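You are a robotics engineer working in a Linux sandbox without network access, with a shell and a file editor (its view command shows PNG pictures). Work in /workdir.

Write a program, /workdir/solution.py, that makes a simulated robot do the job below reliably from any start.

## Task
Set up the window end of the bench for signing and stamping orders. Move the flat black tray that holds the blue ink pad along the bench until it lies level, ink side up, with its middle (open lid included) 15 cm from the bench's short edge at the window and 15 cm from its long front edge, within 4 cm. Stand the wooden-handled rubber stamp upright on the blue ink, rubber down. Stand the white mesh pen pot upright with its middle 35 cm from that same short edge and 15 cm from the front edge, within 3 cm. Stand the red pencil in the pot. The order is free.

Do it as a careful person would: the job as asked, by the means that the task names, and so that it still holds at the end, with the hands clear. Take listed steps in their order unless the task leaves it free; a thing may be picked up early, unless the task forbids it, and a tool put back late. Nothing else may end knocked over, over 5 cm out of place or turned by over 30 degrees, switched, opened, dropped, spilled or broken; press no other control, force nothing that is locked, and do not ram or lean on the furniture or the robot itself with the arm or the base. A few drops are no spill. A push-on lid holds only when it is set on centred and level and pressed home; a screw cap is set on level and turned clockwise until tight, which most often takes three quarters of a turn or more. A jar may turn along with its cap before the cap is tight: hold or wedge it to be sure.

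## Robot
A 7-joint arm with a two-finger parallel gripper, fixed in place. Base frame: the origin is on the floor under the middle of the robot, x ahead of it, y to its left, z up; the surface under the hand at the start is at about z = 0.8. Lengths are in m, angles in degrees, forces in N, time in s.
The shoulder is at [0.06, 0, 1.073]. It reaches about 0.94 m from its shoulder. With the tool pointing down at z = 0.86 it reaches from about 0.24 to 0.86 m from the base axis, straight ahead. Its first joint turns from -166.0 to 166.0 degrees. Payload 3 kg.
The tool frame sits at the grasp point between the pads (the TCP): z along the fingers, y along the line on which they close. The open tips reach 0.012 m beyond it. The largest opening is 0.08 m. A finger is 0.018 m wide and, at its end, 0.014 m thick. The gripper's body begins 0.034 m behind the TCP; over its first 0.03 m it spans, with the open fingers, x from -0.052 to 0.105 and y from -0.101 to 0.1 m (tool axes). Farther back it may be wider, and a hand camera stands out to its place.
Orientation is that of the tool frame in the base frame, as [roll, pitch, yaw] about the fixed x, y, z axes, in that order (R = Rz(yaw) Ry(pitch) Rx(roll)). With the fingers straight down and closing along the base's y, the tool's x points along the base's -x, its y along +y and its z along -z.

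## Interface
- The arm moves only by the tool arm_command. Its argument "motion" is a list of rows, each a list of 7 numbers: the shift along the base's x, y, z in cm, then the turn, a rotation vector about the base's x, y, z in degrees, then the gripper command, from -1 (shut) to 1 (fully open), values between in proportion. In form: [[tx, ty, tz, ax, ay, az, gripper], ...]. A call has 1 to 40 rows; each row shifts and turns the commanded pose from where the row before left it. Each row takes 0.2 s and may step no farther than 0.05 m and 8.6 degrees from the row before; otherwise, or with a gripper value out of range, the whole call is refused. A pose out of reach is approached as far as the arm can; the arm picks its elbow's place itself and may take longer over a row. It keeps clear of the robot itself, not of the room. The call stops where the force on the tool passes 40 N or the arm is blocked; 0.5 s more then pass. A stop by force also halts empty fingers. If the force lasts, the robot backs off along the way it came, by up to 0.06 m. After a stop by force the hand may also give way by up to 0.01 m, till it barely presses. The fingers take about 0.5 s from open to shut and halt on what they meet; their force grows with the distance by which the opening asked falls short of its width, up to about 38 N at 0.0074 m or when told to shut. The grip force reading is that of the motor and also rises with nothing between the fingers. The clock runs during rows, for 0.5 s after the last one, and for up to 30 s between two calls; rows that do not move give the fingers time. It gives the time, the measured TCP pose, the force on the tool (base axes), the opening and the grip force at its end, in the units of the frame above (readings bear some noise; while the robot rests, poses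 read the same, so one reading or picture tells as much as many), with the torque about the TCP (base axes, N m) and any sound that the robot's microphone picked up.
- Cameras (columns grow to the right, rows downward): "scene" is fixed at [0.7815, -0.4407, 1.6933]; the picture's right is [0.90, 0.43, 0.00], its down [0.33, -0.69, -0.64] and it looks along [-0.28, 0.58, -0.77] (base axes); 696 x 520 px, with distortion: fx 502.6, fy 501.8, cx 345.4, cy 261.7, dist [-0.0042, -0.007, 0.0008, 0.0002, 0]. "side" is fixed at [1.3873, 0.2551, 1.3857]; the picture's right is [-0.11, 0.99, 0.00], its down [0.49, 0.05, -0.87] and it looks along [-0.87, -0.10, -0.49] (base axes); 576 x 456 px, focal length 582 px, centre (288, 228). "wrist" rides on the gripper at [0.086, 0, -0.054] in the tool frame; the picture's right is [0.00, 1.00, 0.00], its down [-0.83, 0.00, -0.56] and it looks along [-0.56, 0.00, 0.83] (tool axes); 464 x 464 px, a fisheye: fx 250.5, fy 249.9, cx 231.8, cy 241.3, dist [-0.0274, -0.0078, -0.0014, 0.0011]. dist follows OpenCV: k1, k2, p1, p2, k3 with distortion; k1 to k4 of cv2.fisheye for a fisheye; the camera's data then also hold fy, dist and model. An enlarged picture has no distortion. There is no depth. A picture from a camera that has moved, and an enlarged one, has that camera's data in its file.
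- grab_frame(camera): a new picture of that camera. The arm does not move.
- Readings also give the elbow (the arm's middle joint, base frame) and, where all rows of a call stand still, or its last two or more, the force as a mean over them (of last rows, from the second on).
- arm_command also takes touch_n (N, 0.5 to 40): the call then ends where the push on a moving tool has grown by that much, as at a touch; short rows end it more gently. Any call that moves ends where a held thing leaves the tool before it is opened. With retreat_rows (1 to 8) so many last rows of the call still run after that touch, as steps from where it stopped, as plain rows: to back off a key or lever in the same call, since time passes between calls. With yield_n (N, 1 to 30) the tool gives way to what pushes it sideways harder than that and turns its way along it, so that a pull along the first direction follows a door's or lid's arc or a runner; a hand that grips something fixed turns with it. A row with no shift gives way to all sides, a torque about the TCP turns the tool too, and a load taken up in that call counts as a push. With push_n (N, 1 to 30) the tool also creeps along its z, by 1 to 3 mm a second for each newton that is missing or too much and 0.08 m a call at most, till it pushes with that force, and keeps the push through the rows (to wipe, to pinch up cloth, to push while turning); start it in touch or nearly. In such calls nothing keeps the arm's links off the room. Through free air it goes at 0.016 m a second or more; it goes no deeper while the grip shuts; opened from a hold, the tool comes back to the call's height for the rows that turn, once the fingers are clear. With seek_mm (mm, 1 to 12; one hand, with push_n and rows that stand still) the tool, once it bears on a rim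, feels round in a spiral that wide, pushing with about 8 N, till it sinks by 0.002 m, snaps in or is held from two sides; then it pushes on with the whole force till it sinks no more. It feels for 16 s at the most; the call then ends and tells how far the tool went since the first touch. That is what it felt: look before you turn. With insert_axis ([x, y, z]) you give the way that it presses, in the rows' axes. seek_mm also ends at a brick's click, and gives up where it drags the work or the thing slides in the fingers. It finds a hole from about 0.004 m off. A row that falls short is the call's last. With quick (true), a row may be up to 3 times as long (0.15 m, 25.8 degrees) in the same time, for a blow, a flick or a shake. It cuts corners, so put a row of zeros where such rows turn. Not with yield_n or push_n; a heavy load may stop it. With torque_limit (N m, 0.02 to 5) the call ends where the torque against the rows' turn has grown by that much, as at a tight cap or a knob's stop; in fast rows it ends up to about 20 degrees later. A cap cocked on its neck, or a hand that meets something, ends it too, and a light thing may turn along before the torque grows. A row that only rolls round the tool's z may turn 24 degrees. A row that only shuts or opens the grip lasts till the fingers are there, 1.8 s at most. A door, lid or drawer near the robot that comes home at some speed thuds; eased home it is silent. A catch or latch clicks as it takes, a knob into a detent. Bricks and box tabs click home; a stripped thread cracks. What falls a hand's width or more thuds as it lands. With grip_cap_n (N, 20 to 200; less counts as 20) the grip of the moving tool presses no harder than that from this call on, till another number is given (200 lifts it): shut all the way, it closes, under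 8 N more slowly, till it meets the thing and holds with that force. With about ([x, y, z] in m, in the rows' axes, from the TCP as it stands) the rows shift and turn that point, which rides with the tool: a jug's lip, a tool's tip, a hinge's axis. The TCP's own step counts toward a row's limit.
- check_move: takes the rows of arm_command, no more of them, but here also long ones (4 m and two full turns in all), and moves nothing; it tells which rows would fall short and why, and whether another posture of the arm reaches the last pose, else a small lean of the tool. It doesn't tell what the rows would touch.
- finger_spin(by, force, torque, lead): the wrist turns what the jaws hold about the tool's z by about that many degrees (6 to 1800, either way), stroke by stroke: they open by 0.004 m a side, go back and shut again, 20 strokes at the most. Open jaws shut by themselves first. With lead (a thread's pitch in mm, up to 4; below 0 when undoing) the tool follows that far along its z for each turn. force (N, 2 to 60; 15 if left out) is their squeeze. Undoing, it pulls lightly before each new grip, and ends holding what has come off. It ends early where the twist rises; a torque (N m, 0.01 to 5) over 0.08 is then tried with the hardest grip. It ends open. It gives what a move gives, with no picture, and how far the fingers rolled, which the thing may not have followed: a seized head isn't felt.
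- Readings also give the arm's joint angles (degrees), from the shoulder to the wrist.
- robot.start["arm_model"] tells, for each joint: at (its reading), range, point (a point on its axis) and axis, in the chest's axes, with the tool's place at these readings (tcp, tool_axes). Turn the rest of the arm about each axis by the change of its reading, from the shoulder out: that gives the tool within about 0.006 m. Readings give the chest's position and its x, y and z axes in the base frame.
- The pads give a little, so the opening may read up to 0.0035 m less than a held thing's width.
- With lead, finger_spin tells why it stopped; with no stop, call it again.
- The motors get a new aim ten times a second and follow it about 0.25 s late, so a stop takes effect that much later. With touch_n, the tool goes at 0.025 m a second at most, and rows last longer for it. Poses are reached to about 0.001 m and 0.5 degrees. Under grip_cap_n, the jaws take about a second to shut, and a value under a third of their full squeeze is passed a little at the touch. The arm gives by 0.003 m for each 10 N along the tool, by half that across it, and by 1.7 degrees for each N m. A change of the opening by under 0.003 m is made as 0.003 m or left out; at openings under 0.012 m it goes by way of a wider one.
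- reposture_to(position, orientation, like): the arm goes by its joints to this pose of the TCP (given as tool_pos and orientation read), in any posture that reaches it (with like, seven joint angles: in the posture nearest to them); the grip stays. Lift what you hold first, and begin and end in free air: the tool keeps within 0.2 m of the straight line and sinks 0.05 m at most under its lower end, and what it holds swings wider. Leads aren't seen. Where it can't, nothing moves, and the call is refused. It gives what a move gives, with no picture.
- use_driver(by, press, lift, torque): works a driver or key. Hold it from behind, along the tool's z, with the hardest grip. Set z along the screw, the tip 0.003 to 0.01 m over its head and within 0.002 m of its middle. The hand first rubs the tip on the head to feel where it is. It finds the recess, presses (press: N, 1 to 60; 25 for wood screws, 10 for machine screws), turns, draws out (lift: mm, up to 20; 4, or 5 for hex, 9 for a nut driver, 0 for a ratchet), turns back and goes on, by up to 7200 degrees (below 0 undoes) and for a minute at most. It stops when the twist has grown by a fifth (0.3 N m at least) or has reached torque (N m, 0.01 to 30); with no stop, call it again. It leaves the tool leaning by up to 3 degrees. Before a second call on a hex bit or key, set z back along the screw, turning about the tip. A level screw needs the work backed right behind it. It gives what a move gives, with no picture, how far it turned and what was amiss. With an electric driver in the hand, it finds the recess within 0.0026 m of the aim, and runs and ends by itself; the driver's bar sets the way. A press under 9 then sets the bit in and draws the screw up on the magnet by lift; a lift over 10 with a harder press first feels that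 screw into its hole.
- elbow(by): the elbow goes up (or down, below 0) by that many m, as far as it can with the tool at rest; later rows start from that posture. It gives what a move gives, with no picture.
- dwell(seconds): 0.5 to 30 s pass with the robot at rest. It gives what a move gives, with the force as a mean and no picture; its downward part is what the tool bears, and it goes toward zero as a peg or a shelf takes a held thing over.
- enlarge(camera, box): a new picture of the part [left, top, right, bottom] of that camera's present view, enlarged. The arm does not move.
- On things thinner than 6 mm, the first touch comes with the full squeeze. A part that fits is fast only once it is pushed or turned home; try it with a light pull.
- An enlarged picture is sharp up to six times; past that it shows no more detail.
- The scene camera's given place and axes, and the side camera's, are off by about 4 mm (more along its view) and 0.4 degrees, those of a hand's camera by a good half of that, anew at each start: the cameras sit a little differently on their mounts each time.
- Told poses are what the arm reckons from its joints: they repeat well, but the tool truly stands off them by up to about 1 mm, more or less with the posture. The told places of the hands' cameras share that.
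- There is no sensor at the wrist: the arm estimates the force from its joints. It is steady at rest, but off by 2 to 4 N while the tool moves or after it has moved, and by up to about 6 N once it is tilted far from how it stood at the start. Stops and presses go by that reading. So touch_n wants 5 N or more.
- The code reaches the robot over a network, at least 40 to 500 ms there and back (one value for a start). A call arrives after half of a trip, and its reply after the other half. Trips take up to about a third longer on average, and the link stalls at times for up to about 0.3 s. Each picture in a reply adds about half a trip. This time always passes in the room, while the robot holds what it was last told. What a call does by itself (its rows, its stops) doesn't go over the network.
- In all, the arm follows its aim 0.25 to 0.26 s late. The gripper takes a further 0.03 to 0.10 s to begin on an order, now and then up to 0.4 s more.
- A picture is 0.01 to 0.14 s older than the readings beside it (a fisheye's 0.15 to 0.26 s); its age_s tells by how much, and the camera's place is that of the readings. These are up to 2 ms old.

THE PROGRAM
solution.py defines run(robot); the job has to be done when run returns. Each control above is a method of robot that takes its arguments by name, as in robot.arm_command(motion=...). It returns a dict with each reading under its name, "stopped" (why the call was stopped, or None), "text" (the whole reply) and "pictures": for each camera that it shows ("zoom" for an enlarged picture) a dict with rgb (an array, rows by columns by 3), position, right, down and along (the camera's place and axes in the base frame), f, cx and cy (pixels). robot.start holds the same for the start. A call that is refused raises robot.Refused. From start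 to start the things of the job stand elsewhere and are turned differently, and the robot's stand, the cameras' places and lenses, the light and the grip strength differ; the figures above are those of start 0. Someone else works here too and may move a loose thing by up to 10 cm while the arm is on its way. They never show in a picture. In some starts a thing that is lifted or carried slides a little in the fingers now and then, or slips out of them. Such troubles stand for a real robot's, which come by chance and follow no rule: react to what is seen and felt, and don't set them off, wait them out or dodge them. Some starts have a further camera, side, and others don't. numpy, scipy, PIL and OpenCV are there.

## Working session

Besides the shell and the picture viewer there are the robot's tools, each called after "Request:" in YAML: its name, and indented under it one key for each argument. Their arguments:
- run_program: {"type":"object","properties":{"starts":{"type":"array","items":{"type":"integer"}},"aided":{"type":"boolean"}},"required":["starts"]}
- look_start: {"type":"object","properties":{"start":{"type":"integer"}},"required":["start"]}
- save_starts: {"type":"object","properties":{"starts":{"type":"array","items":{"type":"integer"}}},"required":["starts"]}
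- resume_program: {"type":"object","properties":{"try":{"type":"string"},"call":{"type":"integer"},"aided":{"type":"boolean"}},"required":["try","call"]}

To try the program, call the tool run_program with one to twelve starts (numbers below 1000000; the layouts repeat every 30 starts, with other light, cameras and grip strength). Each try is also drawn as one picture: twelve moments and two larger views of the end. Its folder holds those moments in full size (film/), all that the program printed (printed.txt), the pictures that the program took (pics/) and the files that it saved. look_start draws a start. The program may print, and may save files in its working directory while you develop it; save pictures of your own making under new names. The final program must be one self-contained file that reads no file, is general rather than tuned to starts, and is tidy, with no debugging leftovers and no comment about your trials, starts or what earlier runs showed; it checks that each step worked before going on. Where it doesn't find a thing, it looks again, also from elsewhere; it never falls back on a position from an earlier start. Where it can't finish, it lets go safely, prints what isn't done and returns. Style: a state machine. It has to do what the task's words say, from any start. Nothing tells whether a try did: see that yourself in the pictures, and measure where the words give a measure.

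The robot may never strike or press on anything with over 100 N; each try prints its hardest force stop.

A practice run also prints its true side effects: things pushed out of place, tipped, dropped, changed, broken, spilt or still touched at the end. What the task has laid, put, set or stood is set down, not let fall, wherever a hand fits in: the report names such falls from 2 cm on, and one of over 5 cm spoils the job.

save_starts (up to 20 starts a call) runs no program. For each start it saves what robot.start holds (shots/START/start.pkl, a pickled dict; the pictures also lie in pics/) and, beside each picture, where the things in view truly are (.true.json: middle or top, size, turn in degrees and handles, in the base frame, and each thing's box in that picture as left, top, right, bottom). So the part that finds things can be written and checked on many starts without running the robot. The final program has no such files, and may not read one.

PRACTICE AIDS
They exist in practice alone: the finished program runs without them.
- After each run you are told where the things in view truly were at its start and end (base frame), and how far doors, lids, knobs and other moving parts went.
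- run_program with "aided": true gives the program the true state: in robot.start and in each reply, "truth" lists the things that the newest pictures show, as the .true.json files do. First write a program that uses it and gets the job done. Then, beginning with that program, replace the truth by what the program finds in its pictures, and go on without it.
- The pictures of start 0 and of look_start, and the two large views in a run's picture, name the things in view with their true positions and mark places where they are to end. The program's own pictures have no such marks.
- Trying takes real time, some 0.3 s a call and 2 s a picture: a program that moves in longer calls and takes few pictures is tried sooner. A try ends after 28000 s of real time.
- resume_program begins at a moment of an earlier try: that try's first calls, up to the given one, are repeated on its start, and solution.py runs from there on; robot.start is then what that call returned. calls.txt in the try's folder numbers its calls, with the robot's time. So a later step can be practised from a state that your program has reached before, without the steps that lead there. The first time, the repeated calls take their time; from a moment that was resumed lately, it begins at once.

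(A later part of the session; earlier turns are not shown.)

View /workdir/runs/061_start178/film.png

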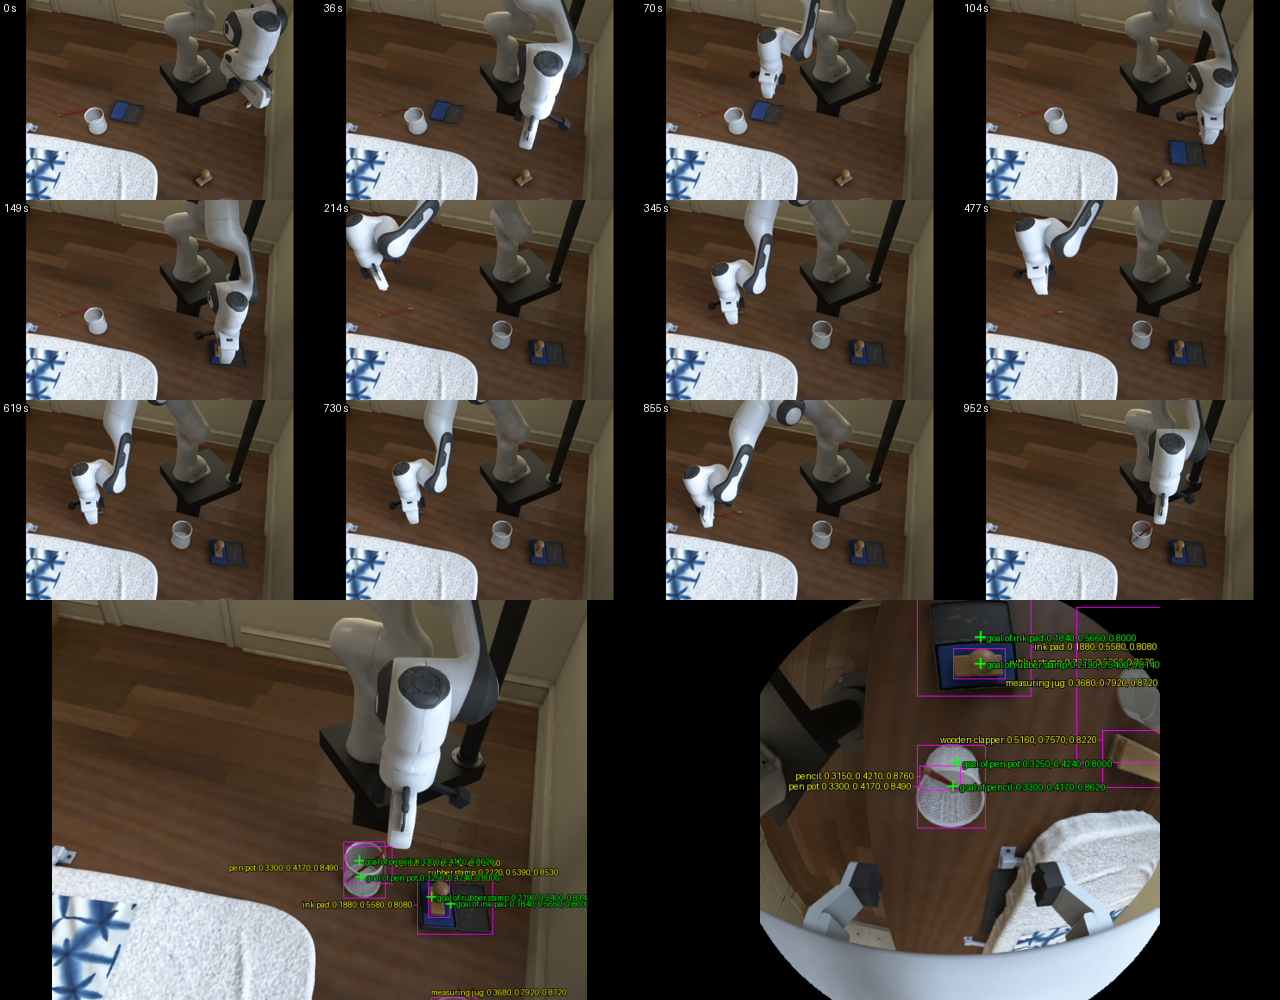

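```bash
cd /workdir && sed -n '1050,1713p' solution.py
```

```text
        return self._onward(name, goals, skip,
                            [(tools[i], grasps[i], cost[i], room[i], joints[i]) for i in best])

    def carry(self, name, tool, grasp, goals):
        """The best plan for a thing that is already in the hand, or None."""
        joints = self.chain.solve(tool[None])[0][0]
        return self._onward(name, goals, (), [(tool, grasp, 0, 1, joints)])

    def rakes(self):
        """For each side and length of stroke, the best plan for raking the pencil sideways."""
        pencil, skip = self.bench.things["pencil"], ("pencil",)
        for side, stroke in itertools.product((0, 180), (0.05, 0.085)):
            turn = pose(z=side)
            stages = np.array([pencil @ turn @ pose((0, far, 0)) @ turn
                               for far in np.linspace(0, stroke, 4)])
            picks = turn @ np.array([rake.pick for rake in RAKES])
            costs, rooms, _ = zip(*[self._rate(stage @ picks, RAKES, skip) for stage in stages])
            cost = np.max(costs, axis=0) + [rake.cost for rake in RAKES]
            i = np.argmin(cost)
            ends = self.bench.local(apply(stages[-1], corners(*SHAPES["pencil"].boxes[0])))
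            room = min(np.min(rooms, axis=0)[i], ends[:, 1].min() - 0.03,
                       self.bench.thing_room("pencil", stages[1:]).min())
            if np.isfinite(cost[i]):
                grasp = RAKES[i]._replace(pick=picks[i], hold=turn @ RAKES[i].hold)
                yield Plan(cost[i], room, grasp, Goal(stages[-1], 0 * UP, 0), None)

    def _onward(self, name, goals, skip, starts):
        """Pairs starts with goals, and looks for routes for the best pairs that differ enough."""
        pairs = list(itertools.product(starts, goals))
        if not pairs:
            return None
        ends = np.array([goal.pose @ start[1].hold for start, goal in pairs])
        ratings = self._rate(ends, [start[1] for start, _ in pairs],
                             (name, *self.bench.riders(name), *skip))
        options = []
        for ((tool, grasp, cost, room, joints), goal), end, end_cost, end_room, end_joints in zip(
                pairs, ends, *ratings):
            if np.isfinite(end_cost):
                turn = Chain.wrist_turn(tool, end, joints, end_joints)
                cost += end_cost + goal.cost + abs(turn) / 900
                draft = Plan(cost, min(room, end_room), grasp, goal, None)
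                options.append((draft, tool, end, turn))
        best, tried = None, []
        for plan, tool, end, turn in sorted(options, key=lambda option: option[0].cost):
            if len(tried) >= 12 or best and plan.cost > best.cost - 0.05:
                break
            mark = np.append([tool, end], turn / 90)
            if all(np.abs(mark - other).max() > 0.4 for other in tried):
                tried.append(mark)
                cost, room, route = self._route(name, tool, plan.grasp.hold,
                                                shifted(end, plan.goal.approach), turn, skip)
                if plan.cost + cost < (best.cost if best else np.inf):
                    best = plan._replace(cost=plan.cost + cost, room=min(plan.room, room),
                                         route=route)
        return best

    @staticmethod
    def _routes(first, last, turn):
        """Ways from first to last, each with its detour: level at first, then rising to tip."""
        way = (last - first)[:3, 3] * [1, 1, 0]
        length = np.linalg.norm(way) + 1e-6
        along = way / length
        if np.abs(spun(first, turn) - last)[:3, :3].max() < 0.5:
            drafts = [(line(first, last, turn, 0.025), [], 0)]
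        else:
            high = shifted(last, -along * min(length, 0.14))
            drafts = []
            for early in (1, 0):
                low = shifted(spun(first, early * turn), along * max(length - 0.24, 0))
                drafts.append((line(first, low, early * turn, 0.025),
                               [line(low, high, (1 - early) * turn, 0.025),
                                line(high, last, step=0.025)], (1 - early) * 0.3))
        bends = [(0, 0.5, 0.5)]
        if length > 0.15:
            bends += [(far, a, b) for far in (0.035, -0.035, 0.07, -0.07, 0.11, -0.11)
                      for a, b in ((0.2, 0.2), (0.5, 0.5), (0.8, 0.8), (0.2, 0.7))]
        for (far, a, b), (level, rest, cost) in itertools.product(bends, drafts):
            if len(level) > 4 or not far:
                share = np.linspace(0, 1, len(level) + 1)[1:]
                aside = np.interp(share, (0, a, b, 1), (0, far, far, 0))
                bent = shifted(level, np.outer(aside, np.cross(UP, along)))
                yield np.concatenate([first[None], bent, *rest]), cost + abs(far)

    def _route(self, name, tool, hold, last, turn, skip):
        """Cost, room and tool poses of the best way for a held thing."""
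        lowest = apply(tool @ np.linalg.inv(hold), box_points(SHAPES[name].boxes, 1))[:, 2].min()
        rise = 0 if name == "tray" else max(BENCH_Z + HANDLING[name].lift - lowest, 0)
        best = np.inf, -1, None
        for route, detour in self._routes(shifted(tool, rise * UP), last, turn):
            if detour < best[0] - 0.1:
                room = self.room_along(name, route, hold, skip)
                cost = (crowding(room).max() + crowding(room).mean()) / 2 + detour
                if name != "tray":
                    across = self.bench.local((route @ np.linalg.inv(hold))[:, :3, 3])[:, 1]
                    cost += 0.8 * ramp(across, 0.16, 0.04).mean()
                if cost < best[0]:
                    best = cost, room.min(), route
        cost, room, route = best
        return cost + self.chain.way_strains([route])[0] / 2, room, route

    @staticmethod
    def lane(name, plan):
        """The low points that hand and thing pass through on a plan's route."""
        things = plan.route @ np.linalg.inv(plan.grasp.hold)
        points = np.concatenate([apply(plan.route, HAND_POINTS),
                                 apply(things, box_points(SHAPES[name].boxes, 0.02))], axis=1)
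        return points[points[..., 2] < BENCH_Z + 0.12]

    def room_along(self, name, route, hold, skip=()):
        """The room for hand and thing along a route; where it starts tight, only a loss counts."""
        things = route @ np.linalg.inv(hold)
        room = self.bench.thing_room(name, things, skip)
        if room[0] < ROOMY:
            gone = np.linalg.norm(things[:, :3, 3] - things[0, :3, 3], axis=1)
            room += (ROOMY + 0.003 - room[0]) * ramp(gone, 0.12, 0.06)
        inside = self.bench.local(things[:, :3, 3])[:, 1]
        inside -= min(inside[0], 0.07) - 0.03
        hand = self.bench.hand_room(route, HANDLING[name].held[1],
                                    (name, *self.bench.riders(name), *skip))
        return np.min([room, inside, hand], axis=0)


# ---------------------------------------------------------------- the job

TRAY_SPOT, POT_SPOT = (0.15, 0.15), (0.35, 0.15)       # from the window end and the front edge
TASKS = {
    "tray": "the ink tray is not at its place",
    "stamp": "the stamp is not standing on the ink",
    "pot": "the pen pot is not standing at its place",
    "pencil": "the pencil is not standing in the pot",
}
SUPPORT = {"stamp": "tray", "pencil": "pot"}
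CARRY_STEP = 0.028
# Views for the front edge: the turn away from the tray, and the strength that the edge then needs.
FRONT_VIEWS = [(0, None), (-15, CLEAR_FRONT), (15, CLEAR_FRONT), (-30, MIN_FRONT), (40, MIN_FRONT)]
# Views: along the bench, across it, height, and the camera's side of the hand (0 is along).
# Views for the corner are reckoned from the front edge abreast of the robot, away from the things.
CORNER_VIEWS = [(0.04, 0.08, 0.36), (0.14, 0.06, 0.3), (0.11, 0.15, 0.33), (0.18, 0.04, 0.38),
                (0, 0.04, 0.26), (-0.15, 0.08, 0.36), (-0.25, 0.06, 0.3)]
SURVEY = [(0.25, 0.24, 0.28, 180), (0.5, 0.29, 0.27, 180), (0.78, 0.28, 0.27, 170),
          (0.9, 0.1, 0.28, 235)]
SEARCH = [(along, across, 0.3, side) for across, side in ((0.18, 270), (0.1, 200))
          for along in (0.25, 0.5, 0.75, 1.05)]
FEW_TRIES, MOST_TRIES, MOST_STEPS = 6, 18, 700


class Job:
    """The state machine: each state is a method that returns the next one, or None at the end."""

    def __init__(self, robot):
        self.robot, self.arm = robot, Arm(robot)
        self.bench = self.planner = None
        self.range = {}                 # how far off the camera was when a thing was measured
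        self.tries = Counter()
        self.balks = 0                  # setbacks since a thing was last got hold of
        self.name = self.goals = self.plan = None
        self.waiting = None             # the thing for which another has last made way
        self.first_gap = self.red_end = self.ascent = None      # of the hold in progress
        self.holding = self.checked = False

    def run(self):
        state = self.find_bench
        for _ in range(MOST_STEPS):
            try:
                state = state()
            except (Setback, self.robot.Refused) as trouble:
                print(f"{state.__name__} ({self.name}): {trouble}")
                self.tries[self.name] += 1
                state = self.recover if self.bench else self.finish
            if state is None:
                return
        self.let_go()
        self.finish()

    # ---- moving the empty hand

    def travel(self, end):
        arm = self.arm
        change = np.abs(arm.tool - end)
        if change[:3, :3].max() < 0.3 and change[:3, 3].max() < 0.04:
            return arm.move(end)
        if arm.tool[2, 3] < TRAVEL_Z - 0.005 or hand_tilt(arm.tool) > 20:
            arm.move(arm.chain.aloft(arm.tool), slack=0.03)
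        arm.centre_elbow()
        arm.swing_to(arm.chain.aloft(end))
        arm.centre_elbow()
        if np.abs(arm.tool - end).max() > 0.01:
            arm.move(end, slack=0.03)

    def view(self, point, camera_heading=None):
        """Goes to a point, by default with the camera toward the robot, and takes a picture."""
        point = self.arm.chain.within_reach(point)
        if camera_heading is None:
            camera_heading = heading(self.arm.chain.shoulder - point)
        self.travel(fingers_down(point, camera_heading))
        return self.arm.picture()

    def view_bench(self, along, across, height, side):
        direction = self.bench.frame[:3, :3] @ pose(z=side)[:3, 0]
        return self.view(self.bench.at(along, across, height), heading(direction))

    # ---- seeing

    def sight(self, picture, name, near, radius):
        """The best fit of a thing near a place, in any way that it may rest."""
        found = sightings(picture, name, near, radius)
        support = self.bench.things.get(SUPPORT.get(name))
        if support is not None and np.linalg.norm(support[:2, 3] - near[:2]) < radius + 0.05:
            if name == "pencil":
                found = [s for s in found if self.bench.distance_to(
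                    "pot", apply(s.pose, box_points(SHAPES[name].boxes, 0.02))).min() > -0.004]
                found.append(sight_pencil_in_pot(picture, support))
            else:
                on_ink = sightings(picture, name, anchor_of("tray", support), 0.06,
                                   BENCH_Z + INK[2], 2)
                found = ([s for s in found if not over_ink_half(support, s.pose[:3, 3])]
                         + [s for s in on_ink if over_ink_half(support, s.pose[:3, 3])])
        found = [s for s in found if self.bench.local(s.pose[:3, 3])[:2].min() > -0.01]
        return max(found, key=lambda s: s.score, default=Sighting(0, None))

    def update(self, picture, name):
        """Measures a thing anew if the picture shows it; tells whether it did."""
        known = self.bench.things.get(name)
        if known is None:
            found = self.sight(picture, name, picture.origin, 0.45)
        else:
            anchor = anchor_of(name, known)
            if np.linalg.norm(anchor - picture.origin) > 0.55:
                return False
            if name == "pencil" and self.in_place(name):
                found, rivals = sight_pencil_in_pot(picture, self.bench.things["pot"]), []
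            else:
                found = settle(picture, name, known)
                rivals = [settle(picture, name, turned_round(name, known))]
            if found.score < SURE + 0.1:
                rivals.append(self.sight(picture, name, anchor, 0.16))
            for rival in rivals:
                if rival.score > found.score + BETTER:
                    found = rival
        if found.score < SURE:
            return (known is not None and found.score > LIKELY
                    and moved(name, known, found.pose) < 0.006)
        distance = np.linalg.norm(anchor_of(name, found.pose) - picture.origin)
        if (known is None or distance < max(self.range[name], 0.3)
                or moved(name, known, found.pose) > 0.025):
            self.bench.note(name, found.pose)
            self.range[name] = distance
        return True

    def study(self, picture, names=tuple(TASKS)):
        """Takes a picture into the map; gives the names of the things that it shows."""
        self.bench.carve(picture)
        return [name for name in names if self.update(picture, name)]

    # ---- what is left to do

    def in_place(self, name, margin=0.0):
        things = self.bench.things
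        if name not in things or SUPPORT.get(name, name) not in things:
            return False
        thing = things[name]
        if name in ("tray", "pot"):
            spot, slack = (TRAY_SPOT, 0.028) if name == "tray" else (POT_SPOT, 0.02)
            return np.linalg.norm(self.bench.local(thing[:3, 3])[:2] - spot) < slack - margin
        on_support = np.linalg.inv(things[SUPPORT[name]]) @ thing
        if name == "pencil":
            return abs(thing[2, 0]) > 0.7 and np.linalg.norm(on_support[:2, 3]) < POT_RADIUS
        block = apply(on_support, corners(*STAMP_BLOCK))[:, :2] - INK[:2]
        return tilt(thing) < 5 and (np.abs(block) + margin < INK_HALF - 0.001).all()

    def toppled(self, name):
        return name == "stamp" and tilt(self.bench.things.get(name, pose())) > 80

    def goals_for(self, name):
        bench, lift = self.bench, HANDLING[name].lift * UP
        if name in ("tray", "pot"):
            spot = bench.at(*(TRAY_SPOT if name == "tray" else POT_SPOT))
            return [Goal(pose(spot, z=yaw), lift, 0) for yaw in range(0, 360, 15)]
        support = bench.things[SUPPORT[name]]
        if self.toppled(name):
            return self.parking_for(name)
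        if name == "stamp":
            return [Goal(support @ pose(INK, z=yaw), lift - INK[2] * UP, 0) for yaw in (0, 180)]
        goals = []
        for azimuth, lean, end in itertools.product(range(0, 360, 20), (14, 24), (1, -1)):
            foot = 0.046 * np.tan(np.radians(lean))
            leaning = -pose(z=azimuth)[:3, 0]
            # Should it slip while it is upright, it is to fall along the bench and not off it.
< truncated lines 289-357 >
...   def choose(self):
        """Takes up a thing that is not in place: a toppled one first, a troublesome one last."""
        for name in sorted(TASKS, key=lambda n: (self.tries[n] > FEW_TRIES, not self.toppled(n),
                                                 n != self.waiting)):
            if self.in_place(name) or self.tries[name] >= MOST_TRIES:
                continue
            if name not in SUPPORT or SUPPORT[name] in self.bench.things:
                self.name, self.checked = name, False
                return self.inspect if name in self.bench.things else self.search
        return self.finish if self.checked or self.tries[None] >= MOST_TRIES else self.check

    def search(self):
        """Looks for a missing thing where a fixed camera suggests, and then all along the bench."""
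        name, middle = self.name, self.bench.at(0.6, 0.2)
        self.view_bench(*SEARCH[0])
        hint = self.sight(self.arm.picture("scene"), name, middle, 0.65)
        if hint.score > LIKELY and name in self.study(self.view(hint.pose[:3, 3] + 0.25 * UP)):
            return self.choose
        for view in SEARCH:
            if name in self.study(self.view_bench(*view)):
                return self.choose
        self.tries[name] += MOST_TRIES // 3
        raise Setback("not found")

    def inspect(self):
        """Measures the chosen thing from straight above."""
        point = np.append(self.bench.things[self.name][:2, 3], TRAVEL_Z + 0.01)
        for turn in (0, 70):
            camera_heading = heading(self.arm.chain.shoulder - point) + turn
            if self.name in self.study(self.view(point, camera_heading)):
                return self.choose if self.in_place(self.name, 0.005) else self.make_plan
        del self.bench.things[self.name]
        raise Setback("it is no longer where it was")

    def make_plan(self):
        """Plans the chosen thing's move; where that is tight or keeps failing, one to ease it."""
        name, things, planner = self.name, self.bench.things, self.planner
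        direct = partial(self.goals_for, name)
        plan = planner.pick(name, direct())
        room = plan.room if plan else -1
        best = min(room, 0) if self.balks > 2 else room, name, direct, plan
        for mover, goals, first, skip in self.easing_moves(room) if best[0] < ROOMY else ():
            if first and first.room > best[0] and self.tries[mover] < MOST_TRIES:
                before = dict(things)
                self.bench.shift(mover, first.goal.pose)
                onward = planner.pick(name, direct(), skip)
                things.update(before)
                # Once it is stuck, any move that can be made is worth making.
                eased = min(first.room, max(onward.room if onward else -1,
                                            TIGHT if self.balks > 1 else -1))
                if eased > best[0] + 0.003 * (best[0] >= TIGHT):
                    best = eased, mover, goals, first
            if best[0] > ROOMY:
                break
        if best[0] < TIGHT:
            self.study(self.view_bench(*SEARCH[self.tries[name] % len(SEARCH)]))
            raise Setback("there is no room to take it")
        _, self.name, self.goals, self.plan = best
        self.waiting = name if self.name != name else None
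        return self.approach

    def easing_moves(self, room):
        """Moves that may make room: the thing to move, its goals, a plan, and what to move next."""
        def move(mover, goals, later=()):
            return mover, goals, self.planner.pick(mover, goals()), later

        def clearing(movable, room):
            for count in range(1, len(movable) + 1):
                least = room + 0.004
                for blockers in itertools.combinations(movable, count):
                    free = self.planner.pick(name, self.goals_for(name), blockers)
                    if free and free.room > least:
                        room, (mover, *later) = max(room, free.room), blockers
                        if (name, mover) == ("tray", "stamp") and not self.in_place(mover):
                            yield move(mover, partial(self.goals_for, mover), later)
                        lane = self.planner.lane(name, free)
                        yield move(mover, partial(list, self.parking_for(mover, lane)), later)

        name = self.name
        others = [n for n in self.bench.things if n != name]
        loose = [n for n in others if n in self.bench.riders(name) or not self.in_place(n)]
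        yield from clearing(loose, room)
        if self.toppled(name):
            for turn in (-45, -90, 90, 0):
                lying = pose(z=heading(self.bench.frame[:3, 1]) - 90 + turn) @ STAMP_LYING
                yield move(name, partial(list, self.parking_for(name, rests=[lying])))
        yield move(name, partial(list, self.parking_for(name)))
        if name == "pencil":
            for plan in sorted(self.planner.rakes(), key=lambda plan: plan.cost):
                yield name, list, plan, ()
        if room < TIGHT:
            yield from clearing([n for n in others if n not in loose and n not in SUPPORT], room)

    def approach(self):
        """Comes down on the thing in two stages, looking each time whether it is still there."""
        name, arm, things = self.name, self.arm, self.bench.things
        planned = things[name]
        self.travel(backed(planned @ self.plan.grasp.pick, HOVER))
        arm.open_to(self.plan.grasp.opening)
        for stand_off in (HOVER, NEAR):
            if stand_off == NEAR:
                arm.move(backed(things[name] @ self.plan.grasp.pick, NEAR), step=0.02)
            if name not in self.study(arm.picture()):
                raise Setback("it is not under the hand")
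            if moved(name, planned, things[name]) > 0.015:
                raise Setback("it has moved")
            things[name] = aligned(name, things[name], planned)
        return self.rake if self.plan.route is None else self.grasp

    def come_down(self):
        """Brings the open fingers to the planned grasp by feel; gives that pose."""
        arm = self.arm
        target = self.bench.things[self.name] @ self.plan.grasp.pick
        arm.move(backed(target, NEAR - 0.01))
        arm.feel_to(backed(target, -0.006 * HANDLING[self.name].felt))
        if arm.tool[2, 3] > target[2, 3] + 0.0045:
            raise Setback("the fingers met something on the way down")
        return target

    def rake(self):
        """Draws the pencil sideways with the open fingers, to where they can close on it."""
        arm = self.arm
        self.come_down()
        self.tries["pencil"] += 1
        arm.move(shifted(arm.tool, 0.001 * UP))
        end = self.plan.goal.pose @ self.plan.grasp.hold
        end[2, 3] = arm.tool[2, 3]
        arm.feel_to(end)
        self.bench.shift("pencil", self.plan.goal.pose)
        arm.back_off(HOVER)
        return self.review

    def grasp(self):
        """Shuts the fingers on the thing and lifts it to the height of its route."""
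        name, arm, handling = self.name, self.arm, HANDLING[self.name]
        target = self.come_down()
        if name == "tray":
            arm.move(shifted(arm.tool, 0.001 * UP))
        arm.open_to(handling.shut, GENTLE_GRIP_N if name == "pencil" else FULL_GRIP_N)
        if not handling.held[0] < arm.gap < handling.held[1]:
            raise Setback("the fingers did not get hold of it")
        self.red_end = self.ascent = None
        if name == "pencil" and np.linalg.inv(self.plan.grasp.hold)[0, 3] > 0.02:
            self.red_end = red_end(arm.picture(), arm.tool)
        self.holding, self.balks = True, 0
        self.tries[name] += 1
        rise = np.clip(self.plan.route[0, 2, 3] - target[2, 3], 0, 0.05)
        arm.move(shifted(arm.tool, rise * UP), step=0.015)
        arm.open_to(handling.shut)
        self.first_gap = arm.gap
        self.level_route()
        return self.carry

    def level_route(self):
        """Keeps the tray's route at the height at which the fingers felt its lid."""
        if self.name == "tray":
            self.plan.route[:, 2, 3] = self.arm.tool[2, 3]

    def check_hold(self):
        if self.arm.gap < HANDLING[self.name].held[0]:
            raise Setback("it has slipped out of the fingers")

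    def follow_hand(self):
        """Records the held thing where the hand has it."""
        self.bench.shift(self.name, self.arm.tool @ np.linalg.inv(self.plan.grasp.hold))

    def follow_swing(self, picture):
        """Corrects the hold if the pencil has swung in the fingers; tells whether it has."""
        tool, grasp = self.arm.tool, self.plan.grasp
        if self.red_end is None or (now := red_end(picture, tool)) > self.red_end - 2:
            return False
        eye = (picture.origin - tool[:3, 3]) @ tool[:3, :3]
        hold = swung_hold(grasp.hold, eye, self.red_end, now)
        self.plan, self.red_end = self.plan._replace(grasp=grasp._replace(hold=hold)), now
        return True

    def carry(self):
        """Checks the hold and the way ahead, and goes one leg of the route; legs end low."""
        name, arm = self.name, self.arm
        picture = arm.picture()
        self.check_hold()
        if abs(arm.gap - self.first_gap) > 0.0015 and len(self.plan.route):
            raise Setback("it has slid in the fingers")
        swung = self.follow_swing(picture)
        self.follow_hand()
        before = dict(self.bench.things)
        self.study(picture, [n for n in before if n != name])
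        if swung or any(moved(n, before[n], self.bench.things[n]) > 0.008 for n in before):
            plan = self.planner.carry(name, arm.tool, self.plan.grasp, self.goals())
            if plan is None or plan.room < min(ROOMY / 2, self.plan.room - 0.003):
                raise Setback("the way is no longer clear")
            self.plan = plan
            self.level_route()
        route = self.plan.route
        if len(route) == 0:
            return self.place
        low = np.count_nonzero(route[:, 2, 3] < route[0, 2, 3] + 0.005)
        leg = route[:8 if low > 11 else low if low > 2 else None]
        if leg[-1, 2, 3] > leg[0, 2, 3] + 0.06:
            self.ascent = np.concatenate([arm.tool[None], leg])
        arm.follow(leg, CARRY_STEP)
        self.plan = self.plan._replace(route=route[len(leg):])
        return self.carry

    def place(self):
        """Lets the thing down until it stands, and takes the hand away."""
        name, arm, goal = self.name, self.arm, self.plan.goal
        if name != "tray":
            target, back = goal.pose @ self.plan.grasp.hold, unit(goal.approach)
            stages = [(0.06, 0.003)] if np.linalg.norm(goal.approach) > 0.06 else []
            for above, step in stages + [(0.008, 0.003), (-HANDLING[name].beyond, 0.0015)]:
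                left = arm.feel_to(shifted(target, above * back), step)
                if left > 0.004:
                    break
            self.check_hold()
            if above + left > 0.03:
                arm.move(shifted(target, goal.approach), step=0.02)
                raise Setback("it met something on the way down")
        self.follow_hand()
        self.holding = False
        arm.open_to(min(arm.gap + 0.028, self.plan.grasp.opening))
        arm.back_off(HOVER)
        return self.review

    def review(self):
        """Measures the thing that the hand has just left and its load; forgets what isn't there."""
        name, things = self.name, self.bench.things
        unseen = self.bench.riders(name)
        near = things.pop(name)[:3, 3]
        self.arm.open_to(OPEN)
        for look in range(3):
            picture = self.arm.picture() if look == 0 else self.view(
                np.append(near[:2], TRAVEL_Z + 0.02), heading(-near) + 70 * (look - 1))
            self.study(picture, [n for n in things if n not in unseen])
            if name not in things:
                found = self.sight(picture, name, near, 0.12 + 0.1 * look)
                if found.score < SURE:
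                    continue
                self.bench.note(name, found.pose)
                self.range[name] = np.linalg.norm(found.pose[:3, 3] - picture.origin)
            unseen = [n for n in unseen if not self.update(picture, n)]
            if not unseen:
                break
        for rider in unseen:
            del things[rider]
        return self.choose

    def recover(self):
        """Frees the hand after a setback."""
        was_holding = self.holding
        self.planner.mishaps.append(self.arm.tool)
        self.balks += not was_holding
        self.let_go()
        return self.review if was_holding else self.choose

    def let_go(self):
        """Sets down whatever is still held, opens the fingers and lifts the hand clear."""
        arm = self.arm
        if self.holding:
            self.holding = False
            self.follow_hand()
            if arm.gap > HANDLING[self.name].held[0] and self.name != "tray":
                self.set_down()
        if arm.tool[2, 3] < TRAVEL_Z - 0.005:
            if self.name and arm.gap < HANDLING[self.name].held[1]:
                arm.open_to(arm.gap + 0.025)
            with suppress(Setback):
                arm.back_off(np.clip(BENCH_Z + 0.15 - arm.tool[2, 3], 0.01, HOVER))
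        arm.open_to(OPEN)

    def set_down(self):
        """Takes the held thing back down any ascent, and sets it by feel on free wood."""
        name, arm = self.name, self.arm
        if self.ascent is not None:
            reached = np.argmin(np.abs(self.ascent - arm.tool).max((1, 2)))
            with suppress(Setback):
                arm.follow(self.ascent[reached::-1], CARRY_STEP)
            self.follow_hand()
        below = shifted(self.bench.things[name], -HANDLING[name].lift * UP)
        if self.bench.thing_room(name, below[None])[0] < ROOMY:
            plan = self.planner.carry(name, arm.tool, self.plan.grasp, self.parking_for(name))
            if plan and plan.room > TIGHT:
                with suppress(Setback):
                    arm.follow(plan.route, CARRY_STEP)
        for _ in range(3):
            if arm.feel_to(shifted(arm.tool, -0.1 * UP)) > 0.004:
                break
        self.follow_hand()

    def check(self):
        """Looks the finished end of the bench over with the hand clear of everything."""
        self.name, seen = None, set()
        for view in ((0.27, 0.16, 0.26, 270), (0.3, 0.15, 0.26, 190)):
            seen.update(self.study(self.view_bench(*view)))
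        for name in TASKS:
            if self.in_place(name) and name not in seen:
                del self.bench.things[name]
                self.tries[name] += 1
        self.checked = True
        return self.choose

    def finish(self):
        left = [text for name, text in TASKS.items() if not (self.bench and self.in_place(name))]
        print("Not done: " + "; ".join(left) + "." if left else "Done.")


def run(robot):
    Job(robot).run()
```

```bash
cd /workdir/runs/061_start178 && ls pics | wc -l && ls pics | grep png | tr '\n' ' ' | cut -c1-4000; echo; ls film; sed -n 120,260p calls.txt | cut -c1-100 | tr '\n' ';'
```

```text
256
000_scene.png 000_side.png 000_wrist.png 007_wrist.png 011_wrist.png 015_wrist.png 020_wrist.png 023_wrist.png 028_wrist.png 032_wrist.png 036_wrist.png 040_wrist.png 044_wrist.png 050_wrist.png 054_wrist.png 064_wrist.png 068_wrist.png 072_wrist.png 076_wrist.png 082_wrist.png 087_wrist.png 093_wrist.png 097_wrist.png 105_wrist.png 109_wrist.png 117_wrist.png 123_wrist.png 129_wrist.png 132_wrist.png 140_wrist.png 144_wrist.png 147_wrist.png 155_wrist.png 160_wrist.png 166_wrist.png 169_wrist.png 175_wrist.png 179_wrist.png 187_wrist.png 191_wrist.png 197_wrist.png 200_wrist.png 206_wrist.png 210_wrist.png 213_wrist.png 221_wrist.png 225_wrist.png 231_wrist.png 234_wrist.png 240_wrist.png 244_wrist.png 247_wrist.png 255_wrist.png 259_wrist.png 265_wrist.png 268_wrist.png 273_wrist.png 277_wrist.png 281_wrist.png 288_wrist.png 293_wrist.png 298_wrist.png 301_wrist.png 307_wrist.png 311_wrist.png 314_wrist.png 321_wrist.png 326_wrist.png 331_wrist.png 334_wrist.png 340_wrist.png 344_wrist.png 347_wrist.png 355_wrist.png 359_wrist.png 364_wrist.png 367_wrist.png 373_wrist.png 377_wrist.png 380_wrist.png 387_wrist.png 392_wrist.png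 397_wrist.png 400_wrist.png 406_wrist.png 410_wrist.png 413_wrist.png 420_wrist.png 424_wrist.png 430_wrist.png 433_wrist.png 438_wrist.png 442_wrist.png 445_wrist.png 453_wrist.png 457_wrist.png 462_wrist.png 465_wrist.png 471_wrist.png 475_wrist.png 478_wrist.png 485_wrist.png 489_wrist.png 495_wrist.png 498_wrist.png 503_wrist.png 510_wrist.png 514_wrist.png 520_wrist.png 526_wrist.png 531_wrist.png 534_wrist.png 539_wrist.png 543_wrist.png 546_wrist.png 554_wrist.png 558_wrist.png 563_wrist.png 566_wrist.png 571_wrist.png 575_wrist.png 578_wrist.png 582_wrist.png 585_wrist.png 588_wrist.png 596_wrist.png 601_wrist.png 605_wrist.png 

00_0s.png
01_36s.png
02_70s.png
03_104s.png
04_149s.png
05_214s.png
06_345s.png
07_477s.png
08_619s.png
09_730s.png
10_855s.png
11_952s.png
120 199.3 s arm_command;121 201.8 s arm_command;122 203.2 s arm_command;123 205.3 s arm_command;124 206.7 s arm_command;125 208.1 s dwell;126 208.4 s grab_frame;127 210.7 s arm_command;128 214.2 s arm_command;129 215.6 s dwell;130 216.1 s grab_frame;131 222.4 s arm_command;132 223.9 s arm_command;133 225.2 s arm_command;134 226.6 s dwell;135 226.9 s grab_frame;136 229.1 s arm_command;137 230.5 s dwell;138 230.9 s grab_frame;139 232.4 s arm_command;140 236.6 s arm_command;141 239.1 s arm_command;142 240.4 s dwell;143 240.8 s grab_frame;144 242.3 s arm_command;145 243.4 s arm_command;146 244.8 s dwell;147 245.2 s grab_frame;148 247.4 s arm_command;149 248.6 s arm_command;150 250.8 s arm_command;151 252.3 s arm_command;152 253.5 s arm_command;153 254.9 s dwell;154 255.3 s grab_frame;155 257.1 s arm_command;156 262.4 s arm_command;157 263.8 s dwell;158 264.1 s grab_frame;159 272.1 s arm_command;160 273.6 s arm_command;161 274.9 s arm_command;162 276.3 s dwell;163 276.6 s grab_frame;164 278.7 s arm_command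;165 280.0 s dwell;166 280.4 s grab_frame;167 281.8 s arm_command;168 286.0 s arm_command;169 288.5 s arm_command;170 289.9 s dwell;171 290.3 s grab_frame;172 291.8 s arm_command;173 292.9 s arm_command;174 294.3 s dwell;175 294.6 s grab_frame;176 296.2 s arm_command;177 297.6 s dwell;178 298.0 s grab_frame;179 300.6 s arm_command;180 303.0 s arm_command;181 304.4 s arm_command;182 306.6 s arm_command;183 308.0 s arm_command;184 309.4 s dwell;185 309.8 s grab_frame;186 311.7 s arm_command;187 317.2 s arm_command;188 318.5 s dwell;189 318.9 s grab_frame;190 326.9 s arm_command;191 328.4 s arm_command;192 329.7 s arm_command;193 331.1 s dwell;194 331.6 s grab_frame;195 333.5 s arm_command;196 334.9 s dwell;197 335.4 s grab_frame;198 336.9 s arm_command;199 341.0 s arm_command;200 343.8 s arm_command;201 345.2 s dwell;202 345.6 s grab_frame;203 347.1 s arm_command;204 348.2 s arm_command;205 349.6 s dwell;206 350.0 s grab_frame;207 351.6 s arm_command;208 353.0 s dwell;209 353.4 s grab_frame;210 355.9 s arm_command;211 358.5 s arm_command;212 359.8 s arm_command;213 361.9 s arm_command;214 363.2 s arm_command;215 364.7 s dwell;216 365.1 s grab_frame;217 366.9 s arm_command;218 372.5 s arm_command;219 373.9 s dwell;220 374.2 s grab_frame;221 382.1 s arm_command;222 383.5 s arm_command;223 384.8 s arm_command;224 386.3 s dwell;225 386.7 s grab_frame;226 388.7 s arm_command;227 390.1 s dwell;228 390.5 s grab_frame;229 391.9 s arm_command;230 396.0 s arm_command;231 398.8 s arm_command;232 400.2 s dwell;233 400.6 s grab_frame;234 402.1 s arm_command;235 403.2 s arm_command;236 404.6 s dwell;237 405.0 s grab_frame;238 406.5 s arm_command;239 407.9 s dwell;240 408.3 s grab_frame;241 410.9 s arm_command;242 413.2 s arm_command;243 414.5 s arm_command;244 416.6 s arm_command;245 418.1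 s arm_command;246 419.5 s dwell;247 419.9 s grab_frame;248 421.7 s arm_command;249 427.2 s arm_command;250 428.7 s dwell;251 429.2 s grab_frame;252 437.0 s arm_command;253 438.6 s arm_command;254 440.0 s arm_command;255 441.4 s dwell;256 441.8 s grab_frame;257 443.8 s arm_command;258 445.2 s dwell;259 445.7 s grab_frame;260 447.2 s arm_command;
```

```bash
cd /workdir && sed -n '1336,1410p' solution.py; cat dev/build.sh; ls dev
```

```text
            leaning = -pose(z=azimuth)[:3, 0]
            # Should it slip while it is upright, it is to fall along the bench and not off it.
            along, across, _ = leaning @ bench.frame[:3, :3]
            goals.append(Goal(pencil_in_pot(support, azimuth, lean, end, foot),
                              1.25 * foot * leaning + 0.118 * UP,
                              lean / 150 + 0.8 * max(-across, 0) + 0.08 * (1 - along)))
        return goals

    def parking_for(self, name, keep_clear=None, rests=None):
        """Goals on free wood near a thing, away from the points to keep clear."""
        bench, here = self.bench, self.bench.things[name]
        spots = level_grid(bench.frame, np.arange(0.2, 0.95, 0.03), np.arange(0.1, 0.3, 0.02))
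        spots = spots.reshape(-1, 3)
        cost = np.linalg.norm(spots - here[:3, 3], axis=1) / 2 + crowding(
            bench.room(spots + 0.005 * UP, (name,)) - SHAPES[name].size + 0.01)
        cost += crowding(bench.room(spots + 0.12 * UP, (name,)) - (0.16 if rests else 0.05))
        cost += ramp(np.linalg.norm((spots - self.arm.chain.shoulder)[:, :2], axis=1), 0.7, 0.85)
        if keep_clear is not None:
            apart = spatial.cKDTree(keep_clear[:, :2]).query(spots[:, :2])[0]
            cost += 3 * crowding(apart - SHAPES[name].size + 0.015)
        rests = rests or [pose(z=heading(here[:3, 0]) + yaw) @ SHAPES[name].rests[0].pose
                          for yaw in range(0, 360, 45)]
        return [Goal(shifted(rest, spots[i]), HANDLING[name].lift * UP, cost[i])
                for i in np.argsort(cost)[:6] for rest in rests]

    # ---- states

    def find_bench(self):
        """Finds the front edge below the things, and then the corner at the window."""
        arm = self.arm
        pictures = [arm.as_picture(arm.reading, camera) for camera in arm.reading["pictures"]]
        arm.open_to(OPEN)
        height = max(arm.tool[2, 3], BENCH_Z + 0.33)
        arm.move(shifted(arm.tool, (height - arm.tool[2, 3]) * UP))
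        place, front = np.array([0.55, 0, BENCH_Z]), None
        for aside, least in FRONT_VIEWS:
            seen = [s for picture in pictures
                    for s in sightings(picture, "tray", place, 0.75, count=3)]
            best = max(seen, key=lambda s: s.score, default=None)
            if best and best.score > SURE + 0.1:
                place = best.pose[:3, 3]
            above = arm.chain.within_reach(np.append(place[:2], height), 0.6)
            pictures.append(self.view(pose(z=aside)[:3, :3] @ above))
            front = find_front_edge(pictures, place, least) if least else None
            if front is not None:
                break
        if front is None:
            raise Setback("the bench's front edge was not found")
        away = -np.sign((place - front[:3, 3]) @ front[:3, 0])
        near, corner = [], None
        for along, across, up in CORNER_VIEWS:
            point = apply(front, np.array([[away * along, across, up]]))[0]
            near.append(self.view(point, heading(-front[:3, 1])))
            corner = find_corner(near, front) if len(near) > 2 else None
            if corner is not None:
                break
        if corner is None:
            raise Setback("the bench's corner was not found")
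        self.bench = Bench(refine_corner(near, corner), (TRAY_SPOT, POT_SPOT))
        self.planner = Planner(self.bench, arm.chain)
        for picture in pictures + near:
            if picture.on_hand:
                self.study(picture)
        return self.survey

    def survey(self):
        for view in SURVEY:
            self.study(self.view_bench(*view))
        return self.choose

    def choose(self):
        """Takes up a thing that is not in place: a toppled one first, a troublesome one last."""
        for name in sorted(TASKS, key=lambda n: (self.tries[n] > FEW_TRIES, not self.toppled(n),
                                                 n != self.waiting)):
            if self.in_place(name) or self.tries[name] >= MOST_TRIES:
cd /workdir/dev; cat p[0-9]_*.py > ../solution.py; if [ "$1" = debug ]; then cat debug.py >> ../solution.py; fi; python -m py_compile ../solution.py; rm -rf ../__pycache__; wc -l ../solution.py
base.py
build.sh
cam.py
collect1.py
data.py
debug.py
e1.py
e10.py
e11.py
e12.py
e13.py
e14.py
e15.py
e16.py
e17.py
e2.py
e3.py
e4.py
e5.py
e6.py
e7.py
e8.py
e9.py
ed.py
fault.py
final_v1.py
final_v2.py
final_v3.py
final_v4.py
judge.py
kin.py
lib.py
m1.png
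m2.png
m3.png
mont.py
o0
o1
o2
ortho.py
p1_head.py
p2_pics.py
p3_things.py
p4_bench.py
p5_arm.py
p6_plan.py
p7_job.py
pics.py
prof.py
r0.npy
r1.npy
rec_a.pkl
rec_b.pkl
res.py
runlog.py
showlog.py
t1.py
t10.py
t11.py
t12.py
t13.py
t14.py
t15.py
t16.py
t17.py
t18.py
t19.py
t2.py
t20.py
t21.py
t22.py
t23.py
t24.py
t25.py
t26.py
t27.py
t28.py
t3.py
t30.py
t31.py
t32.py
t33.py
t34.py
t35.py
t36.py
t37.py
t38.py
t39.py
t4.py
t40.py
t41.py
t42.py
t43.py
t5.py
t50.py
t51.py
t52.py
t53.py
t54.py
t55.py
t6.py
t60.py
t61.py
t62.py
t63.py
t64.py
t65.py
t7.py
t8.py
t9.py
t_kin.py
tab.py
topple.py
truth.py
v2
```

```bash
cd /workdir/runs/061_start178 && cat > /tmp/m178.py <<'E'
import glob, cv2, numpy as np, json
fs = sorted(glob.glob('pics/*_wrist.png'))
sel = [f for f in fs if 150 <= int(f.split('/')[1][:3]) <= 300][:30]
ims=[]
for f in sel:
    im=cv2.imread(f); im=cv2.resize(im,(300,300)); cv2.putText(im,f[5:8],(4,18),0,0.6,(0,255,255),2); ims.append(im)
while len(ims)%6: ims.append(np.zeros_like(ims[0]))
cv2.imwrite('/workdir/dev/m178.png', np.vstack([np.hstack(ims[i:i+6]) for i in range(0,len(ims),6)]))
E
python /tmp/m178.py; cat /workdir/dev/debug.py; sed -n '930,1052p' /workdir/solution.py
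```

```text
import pickle as _pk, time as _tm
_NM={'tray':'ink pad','stamp':'rubber stamp','pot':'pen pot','pencil':'pencil'}
_LOG=[]; _J={}; _print=print; _TXT=[]
def print(*a):
    t=' '.join(map(str,a)); _TXT.append(t)
    if t.startswith(('Done','Not done','END')): _print(t)
class _Robot:
    def __init__(s,r): s.r=r; s.start=r.start; s.Refused=r.Refused; s.n=0; s.truth={}; s.keep(r.start,'start')
    def keep(s,x,name):
        for t in x.get('truth',[]) or []:
            if 'centre' in t: s.truth[t['name']]=dict(t,n=s.n)
        if x.get('pictures'):
            j=_J.get('job')
            _LOG.append(dict(n=s.n,state=_J.get('state'),name=j and j.name,truth=x.get('truth'),tool=j and j.arm.tool,gap=j and j.arm.gap,cams={c:{k:v for k,v in p.items() if k!='rgb'} for c,p in x['pictures'].items()},
               things=j and j.bench and dict(j.bench.things),frame=j and j.bench and j.bench.frame,grasp=j and j.plan and j.plan.grasp.hold))
    def __getattr__(s,k):
        f=getattr(s.r,k)
        def g(**a):
            s.n+=1; x=f(**a); s.keep(x,k)
            if k=='reposture_to' or x.get('stopped') and 'touch_n' not in a: print('    ',s.n,k,x.get('stopped'),x['joint angles'])
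            elif x.get('stopped'): print('    touch',s.n,str(x.get('stopped'))[:70],x['wrist_force'])
            if x.get('text') and 'sound' in x['text'].lower(): print('    ',s.n,[l for l in x['text'].split('\n') if 'sound' in l.lower()])
            return x
        return g
def _err(name,p):
    r=_J['robot']; t=r.truth.get(_NM[name])
    if not t or t['n']!=r.n: return ''
    c=apply(p,np.array([[0,0,dict(tray=.008,stamp=.039,pot=.049,pencil=0)[name]]]))[0]
    return f" err {np.round((c-t['centre'])*1000).astype(int).tolist()}"
def _wrap():
    fe=globals()['find_edge']
    def f(*a):
        r=fe(*a); print(f'   edge {r[0]:.3f} n{len(a[0])}'); return r
    globals()['find_edge']=f
    sh=Bench.shift
    def g(s,name,p):
        sh(s,name,p)
        if _J['state']=='carry': print(f'   held gap {_J["job"].arm.gap:.4f} nominal{_err(name,p)}')
    Bench.shift=g
    nt=Bench.note
    def h(s,name,p):
        old=s.things.get(name); nt(s,name,p)
        if old is None or moved(name,old,p)>0.008: print(f'   {name} at {s.local(p[:3,3]).round(3).tolist()} tilt {tilt(p):.0f}{_err(name,p)}')
    Bench.note=h
    fs=Job.follow_swing
    def fs2(s,p):
        a=s.red_end; r=fs(s,p)
        if r: print(f'swing (pencil): {a} -> {s.red_end}')
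        return r
    Job.follow_swing=fs2
    ft=Arm.feel_to
    def k(s,e,*a):
        r=ft(s,e,*a); print(f'   feel left {r*1000:.1f} z {s.tool[2,3]:.4f} f {s.reading["wrist_force"]}'); return r
    Arm.feel_to=k
    import functools
    for n in 'find_bench survey choose search inspect make_plan approach rake grasp carry place review recover check finish'.split():
        def w(fn):
            @functools.wraps(fn)
            def m(s):
                _J['state']=fn.__name__; t=_tm.process_time()
                if fn.__name__ not in('choose','carry'): print(f"{_J['robot'].n} {fn.__name__} {s.name} t={s.arm.reading['t']:.0f} j={np.round(s.arm.reading['joint angles']).astype(int).tolist()}")
                r=fn(s)
                if fn.__name__=='make_plan': p=s.plan; print(f'   plan {s.name} cost {p.cost:.2f} room {p.room*1000:.0f} to {s.bench.local(p.goal.pose[:3,3]).round(2).tolist()} tilt {hand_tilt(s.bench.things[s.name]@p.grasp.pick):.0f}/{hand_tilt(p.goal.pose@p.grasp.hold):.0f} n {'RAKE' if p.route is None else len(p.route)} cpu {_tm.process_time()-t:.1f}')
                return r
            return m
        setattr(Job,n,w(getattr(Job,n)))
def run(robot):
    if 'job' not in _J: _wrap()
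    _LOG.clear(); _J.clear(); r=_J['robot']=_Robot(robot); j=_J['job']=Job(r)
    try: j.run()
    finally:
        _pk.dump(dict(log=_LOG,frame=j.bench and j.bench.frame,things=j.bench and j.bench.things,free=j.bench and np.packbits(j.bench.free)),open('log.pkl','wb'))
        print('END t',j.arm.reading['t'],'tries',dict(j.tries),'cpu',round(_tm.process_time()))
        open('dbg.txt','w').write('\n'.join(_TXT)+'\n'); _TXT.clear()
    walls += [((x, 0.071), 0) for x in (-0.03, 0, 0.03)]
    for (at, yaw), flip in itertools.product(walls, (0, 180)):
        tool = fingers_down((*at, LID_FLOOR + TIP + 0.001), yaw + flip)
        cost = 0.15 * (yaw == 0) + 0.1 * (flip == 0) + abs(at[1] - 0.036)
        yield Grasp(tool, tool, WALL_OPENING, cost)


def stamp_grasps():
    """Holds on the knob, deep enough to outlast a small slide; square across it if it lies.

    One that lies can also be fetched out of a tight place by the ends of its block.
    """
    for yaw, pitch, roll in itertools.product(range(0, 360, 15), (-90, *range(-45, 46, 15), 90),
                                              (-20, 0, 20)):
        tool = backed(pose(KNOB_Z * UP, x=180 + roll, y=pitch, z=yaw), -0.006 * (abs(pitch) < 45))
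        cost = 0.05 * abs(np.sin(np.radians(yaw * 2))) + (roll / 60) ** 2
        yield Grasp(tool, tool, WIDE_OPENING, cost)
        if yaw % 90 == 0:
            yield Grasp(tool, tool, NARROW_OPENING, cost + 0.2)
    for yaw, pitch in itertools.product((90, 270), (-110, -90, -70, 70, 90, 110)):
        tool = pose(0.011 * UP, x=180, y=pitch, z=yaw)
        yield Grasp(tool, tool, WIDE_OPENING, 0.1)


def pot_grasps():
    """Pinches of the rim."""
    for yaw, side, pitch in itertools.product(range(0, 360, 15), (1, -1), (-15, 0, 15)):
        tool = pose(z=yaw) @ pose((0, side * (POT_RADIUS - 0.002), POT_HEIGHT - 0.014),
                                  x=180, y=pitch)
        yield Grasp(tool, tool, WALL_OPENING, 0.0)


def on_the_wood(lean):
    """The fingers over the pencil's axis, leaning toward x, with their lower edge on the bench."""
    angle = np.radians(abs(lean))
    return pose((0, 0, TIP * np.cos(angle) + 0.009 * np.sin(angle) - PENCIL_RADIUS + 0.0005),
                x=180, y=lean)


def pencil_grasps():
    """Holds near one end, leaning toward the other, and holds that only serve to fetch it out.

    Where room is short the hand comes down off-centre, and the closing fingers draw it in.
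    """
    for end, back, lean, flip, aside in itertools.product(
            (0, 180), (0.055, 0.042, 0, -0.05), (0, 12, 22, 32), (0, 180), (0, -0.011, 0.011)):
        if lean < 30 or not aside:
            spot, hand = pose(z=end) @ pose((-back, 0, 0)), on_the_wood(-lean) @ pose(z=flip)
            cost = (min(8 * (0.055 - back), 0.15) + abs(lean - 22) / 300 + flip / 450
                    + 16 * abs(aside))
            yield Grasp(spot @ pose((0, aside, 0)) @ hand, spot @ hand, PENCIL_OPENING, cost)


def pencil_rakes():
    """The open fingers set down side by side behind the pencil, to draw it toward its y."""
    for lean, flip, along in itertools.product((0, 15, 30, 42), (0, 180), (0, -0.025, 0.025)):
        angle, spare = np.radians(lean), 0.005
        hand = on_the_wood(lean)
        behind = (0.009 + PENCIL_RADIUS + spare) / np.cos(angle) - hand[2, 3] * np.tan(angle)
        tool = pose((along, -behind, 0), z=90) @ hand @ pose(z=flip)
        touching = shifted(tool, (0, spare / np.cos(angle), 0))
        yield Grasp(tool, touching, PENCIL_OPENING, 4 * abs(along))


GRASPS = {"tray": list(tray_grasps()), "stamp": list(stamp_grasps()),
          "pot": list(pot_grasps()), "pencil": list(pencil_grasps())}
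RAKES = list(pencil_rakes())


def crowding(room):
    return np.exp(-np.maximum(room, -0.03) / 0.009)


def hand_tilt(tools):
    return 180 - tilt(tools)


class Planner:
    """Chooses a grasp, a goal and a low route between them that leave the most room."""

    def __init__(self, bench, chain):
        self.bench, self.chain = bench, chain
        self.mishaps = []               # tool poses at which a step failed, to be shunned

    def _rate(self, tools, grasps, skip):
        """Cost, room and joint angles of opening the hand at poses and coming or going there."""
        cost, room = np.full(len(tools), np.inf), np.full(len(tools), -1.0)
        joints, gaps = np.zeros((len(tools), 7)), np.array([grasp.opening for grasp in grasps])
        fingers = apply(tools, finger_points(gaps))
        fit = np.flatnonzero((hand_tilt(tools) < 56) & (fingers[..., 2].min(1) > BENCH_Z))
        if len(fit):
            strain, joints[fit] = self.chain.strain(tools[fit])
            strain = np.maximum(strain, self.chain.strain(backed(tools[fit], HOVER))[0])
            fit, strain = fit[np.isfinite(strain)], strain[np.isfinite(strain)]
        if len(fit):
            room[fit] = np.min([self.bench.hand_room(backed(tools[fit], by), gaps[fit], skip)
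                                for by in (0, NEAR)], axis=0)
            cost[fit] = strain + crowding(room[fit]) + (hand_tilt(tools[fit]) / 90) ** 2
        for mishap in self.mishaps:
            apart = np.abs(tools - mishap).max((1, 2))
            cost += 0.3 * (apart < 0.1)
            room -= 0.004 * (apart < 0.03)
        return cost, room, joints

    def _descent(self, tool):
        """The way down from travelling height to a grasp."""
        hover = backed(tool, HOVER)
        aloft = self.chain.aloft(hover)
        return np.concatenate([aloft[None], line(aloft, hover), line(hover, tool)])

    def pick(self, name, goals, skip=()):
        """The best plan for taking a thing from where it rests to one of the goals, or None."""
        grasps = GRASPS[name]
        tools = self.bench.things[name] @ np.array([grasp.pick for grasp in grasps])
        cost, room, joints = self._rate(tools, grasps, (name, *skip))
        cost += [grasp.cost for grasp in grasps]
        count = max(16, 300 // len(goals))
        best = np.argsort(cost)[:count + 24]
        cost[best] += np.divide(self.chain.way_strains([self._descent(t) for t in tools[best]]), 4)
        best = [i for i in best[np.argsort(cost[best])[:count]] if np.isfinite(cost[i])]
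        return self._onward(name, goals, skip,
                            [(tools[i], grasps[i], cost[i], room[i], joints[i]) for i in best])
```

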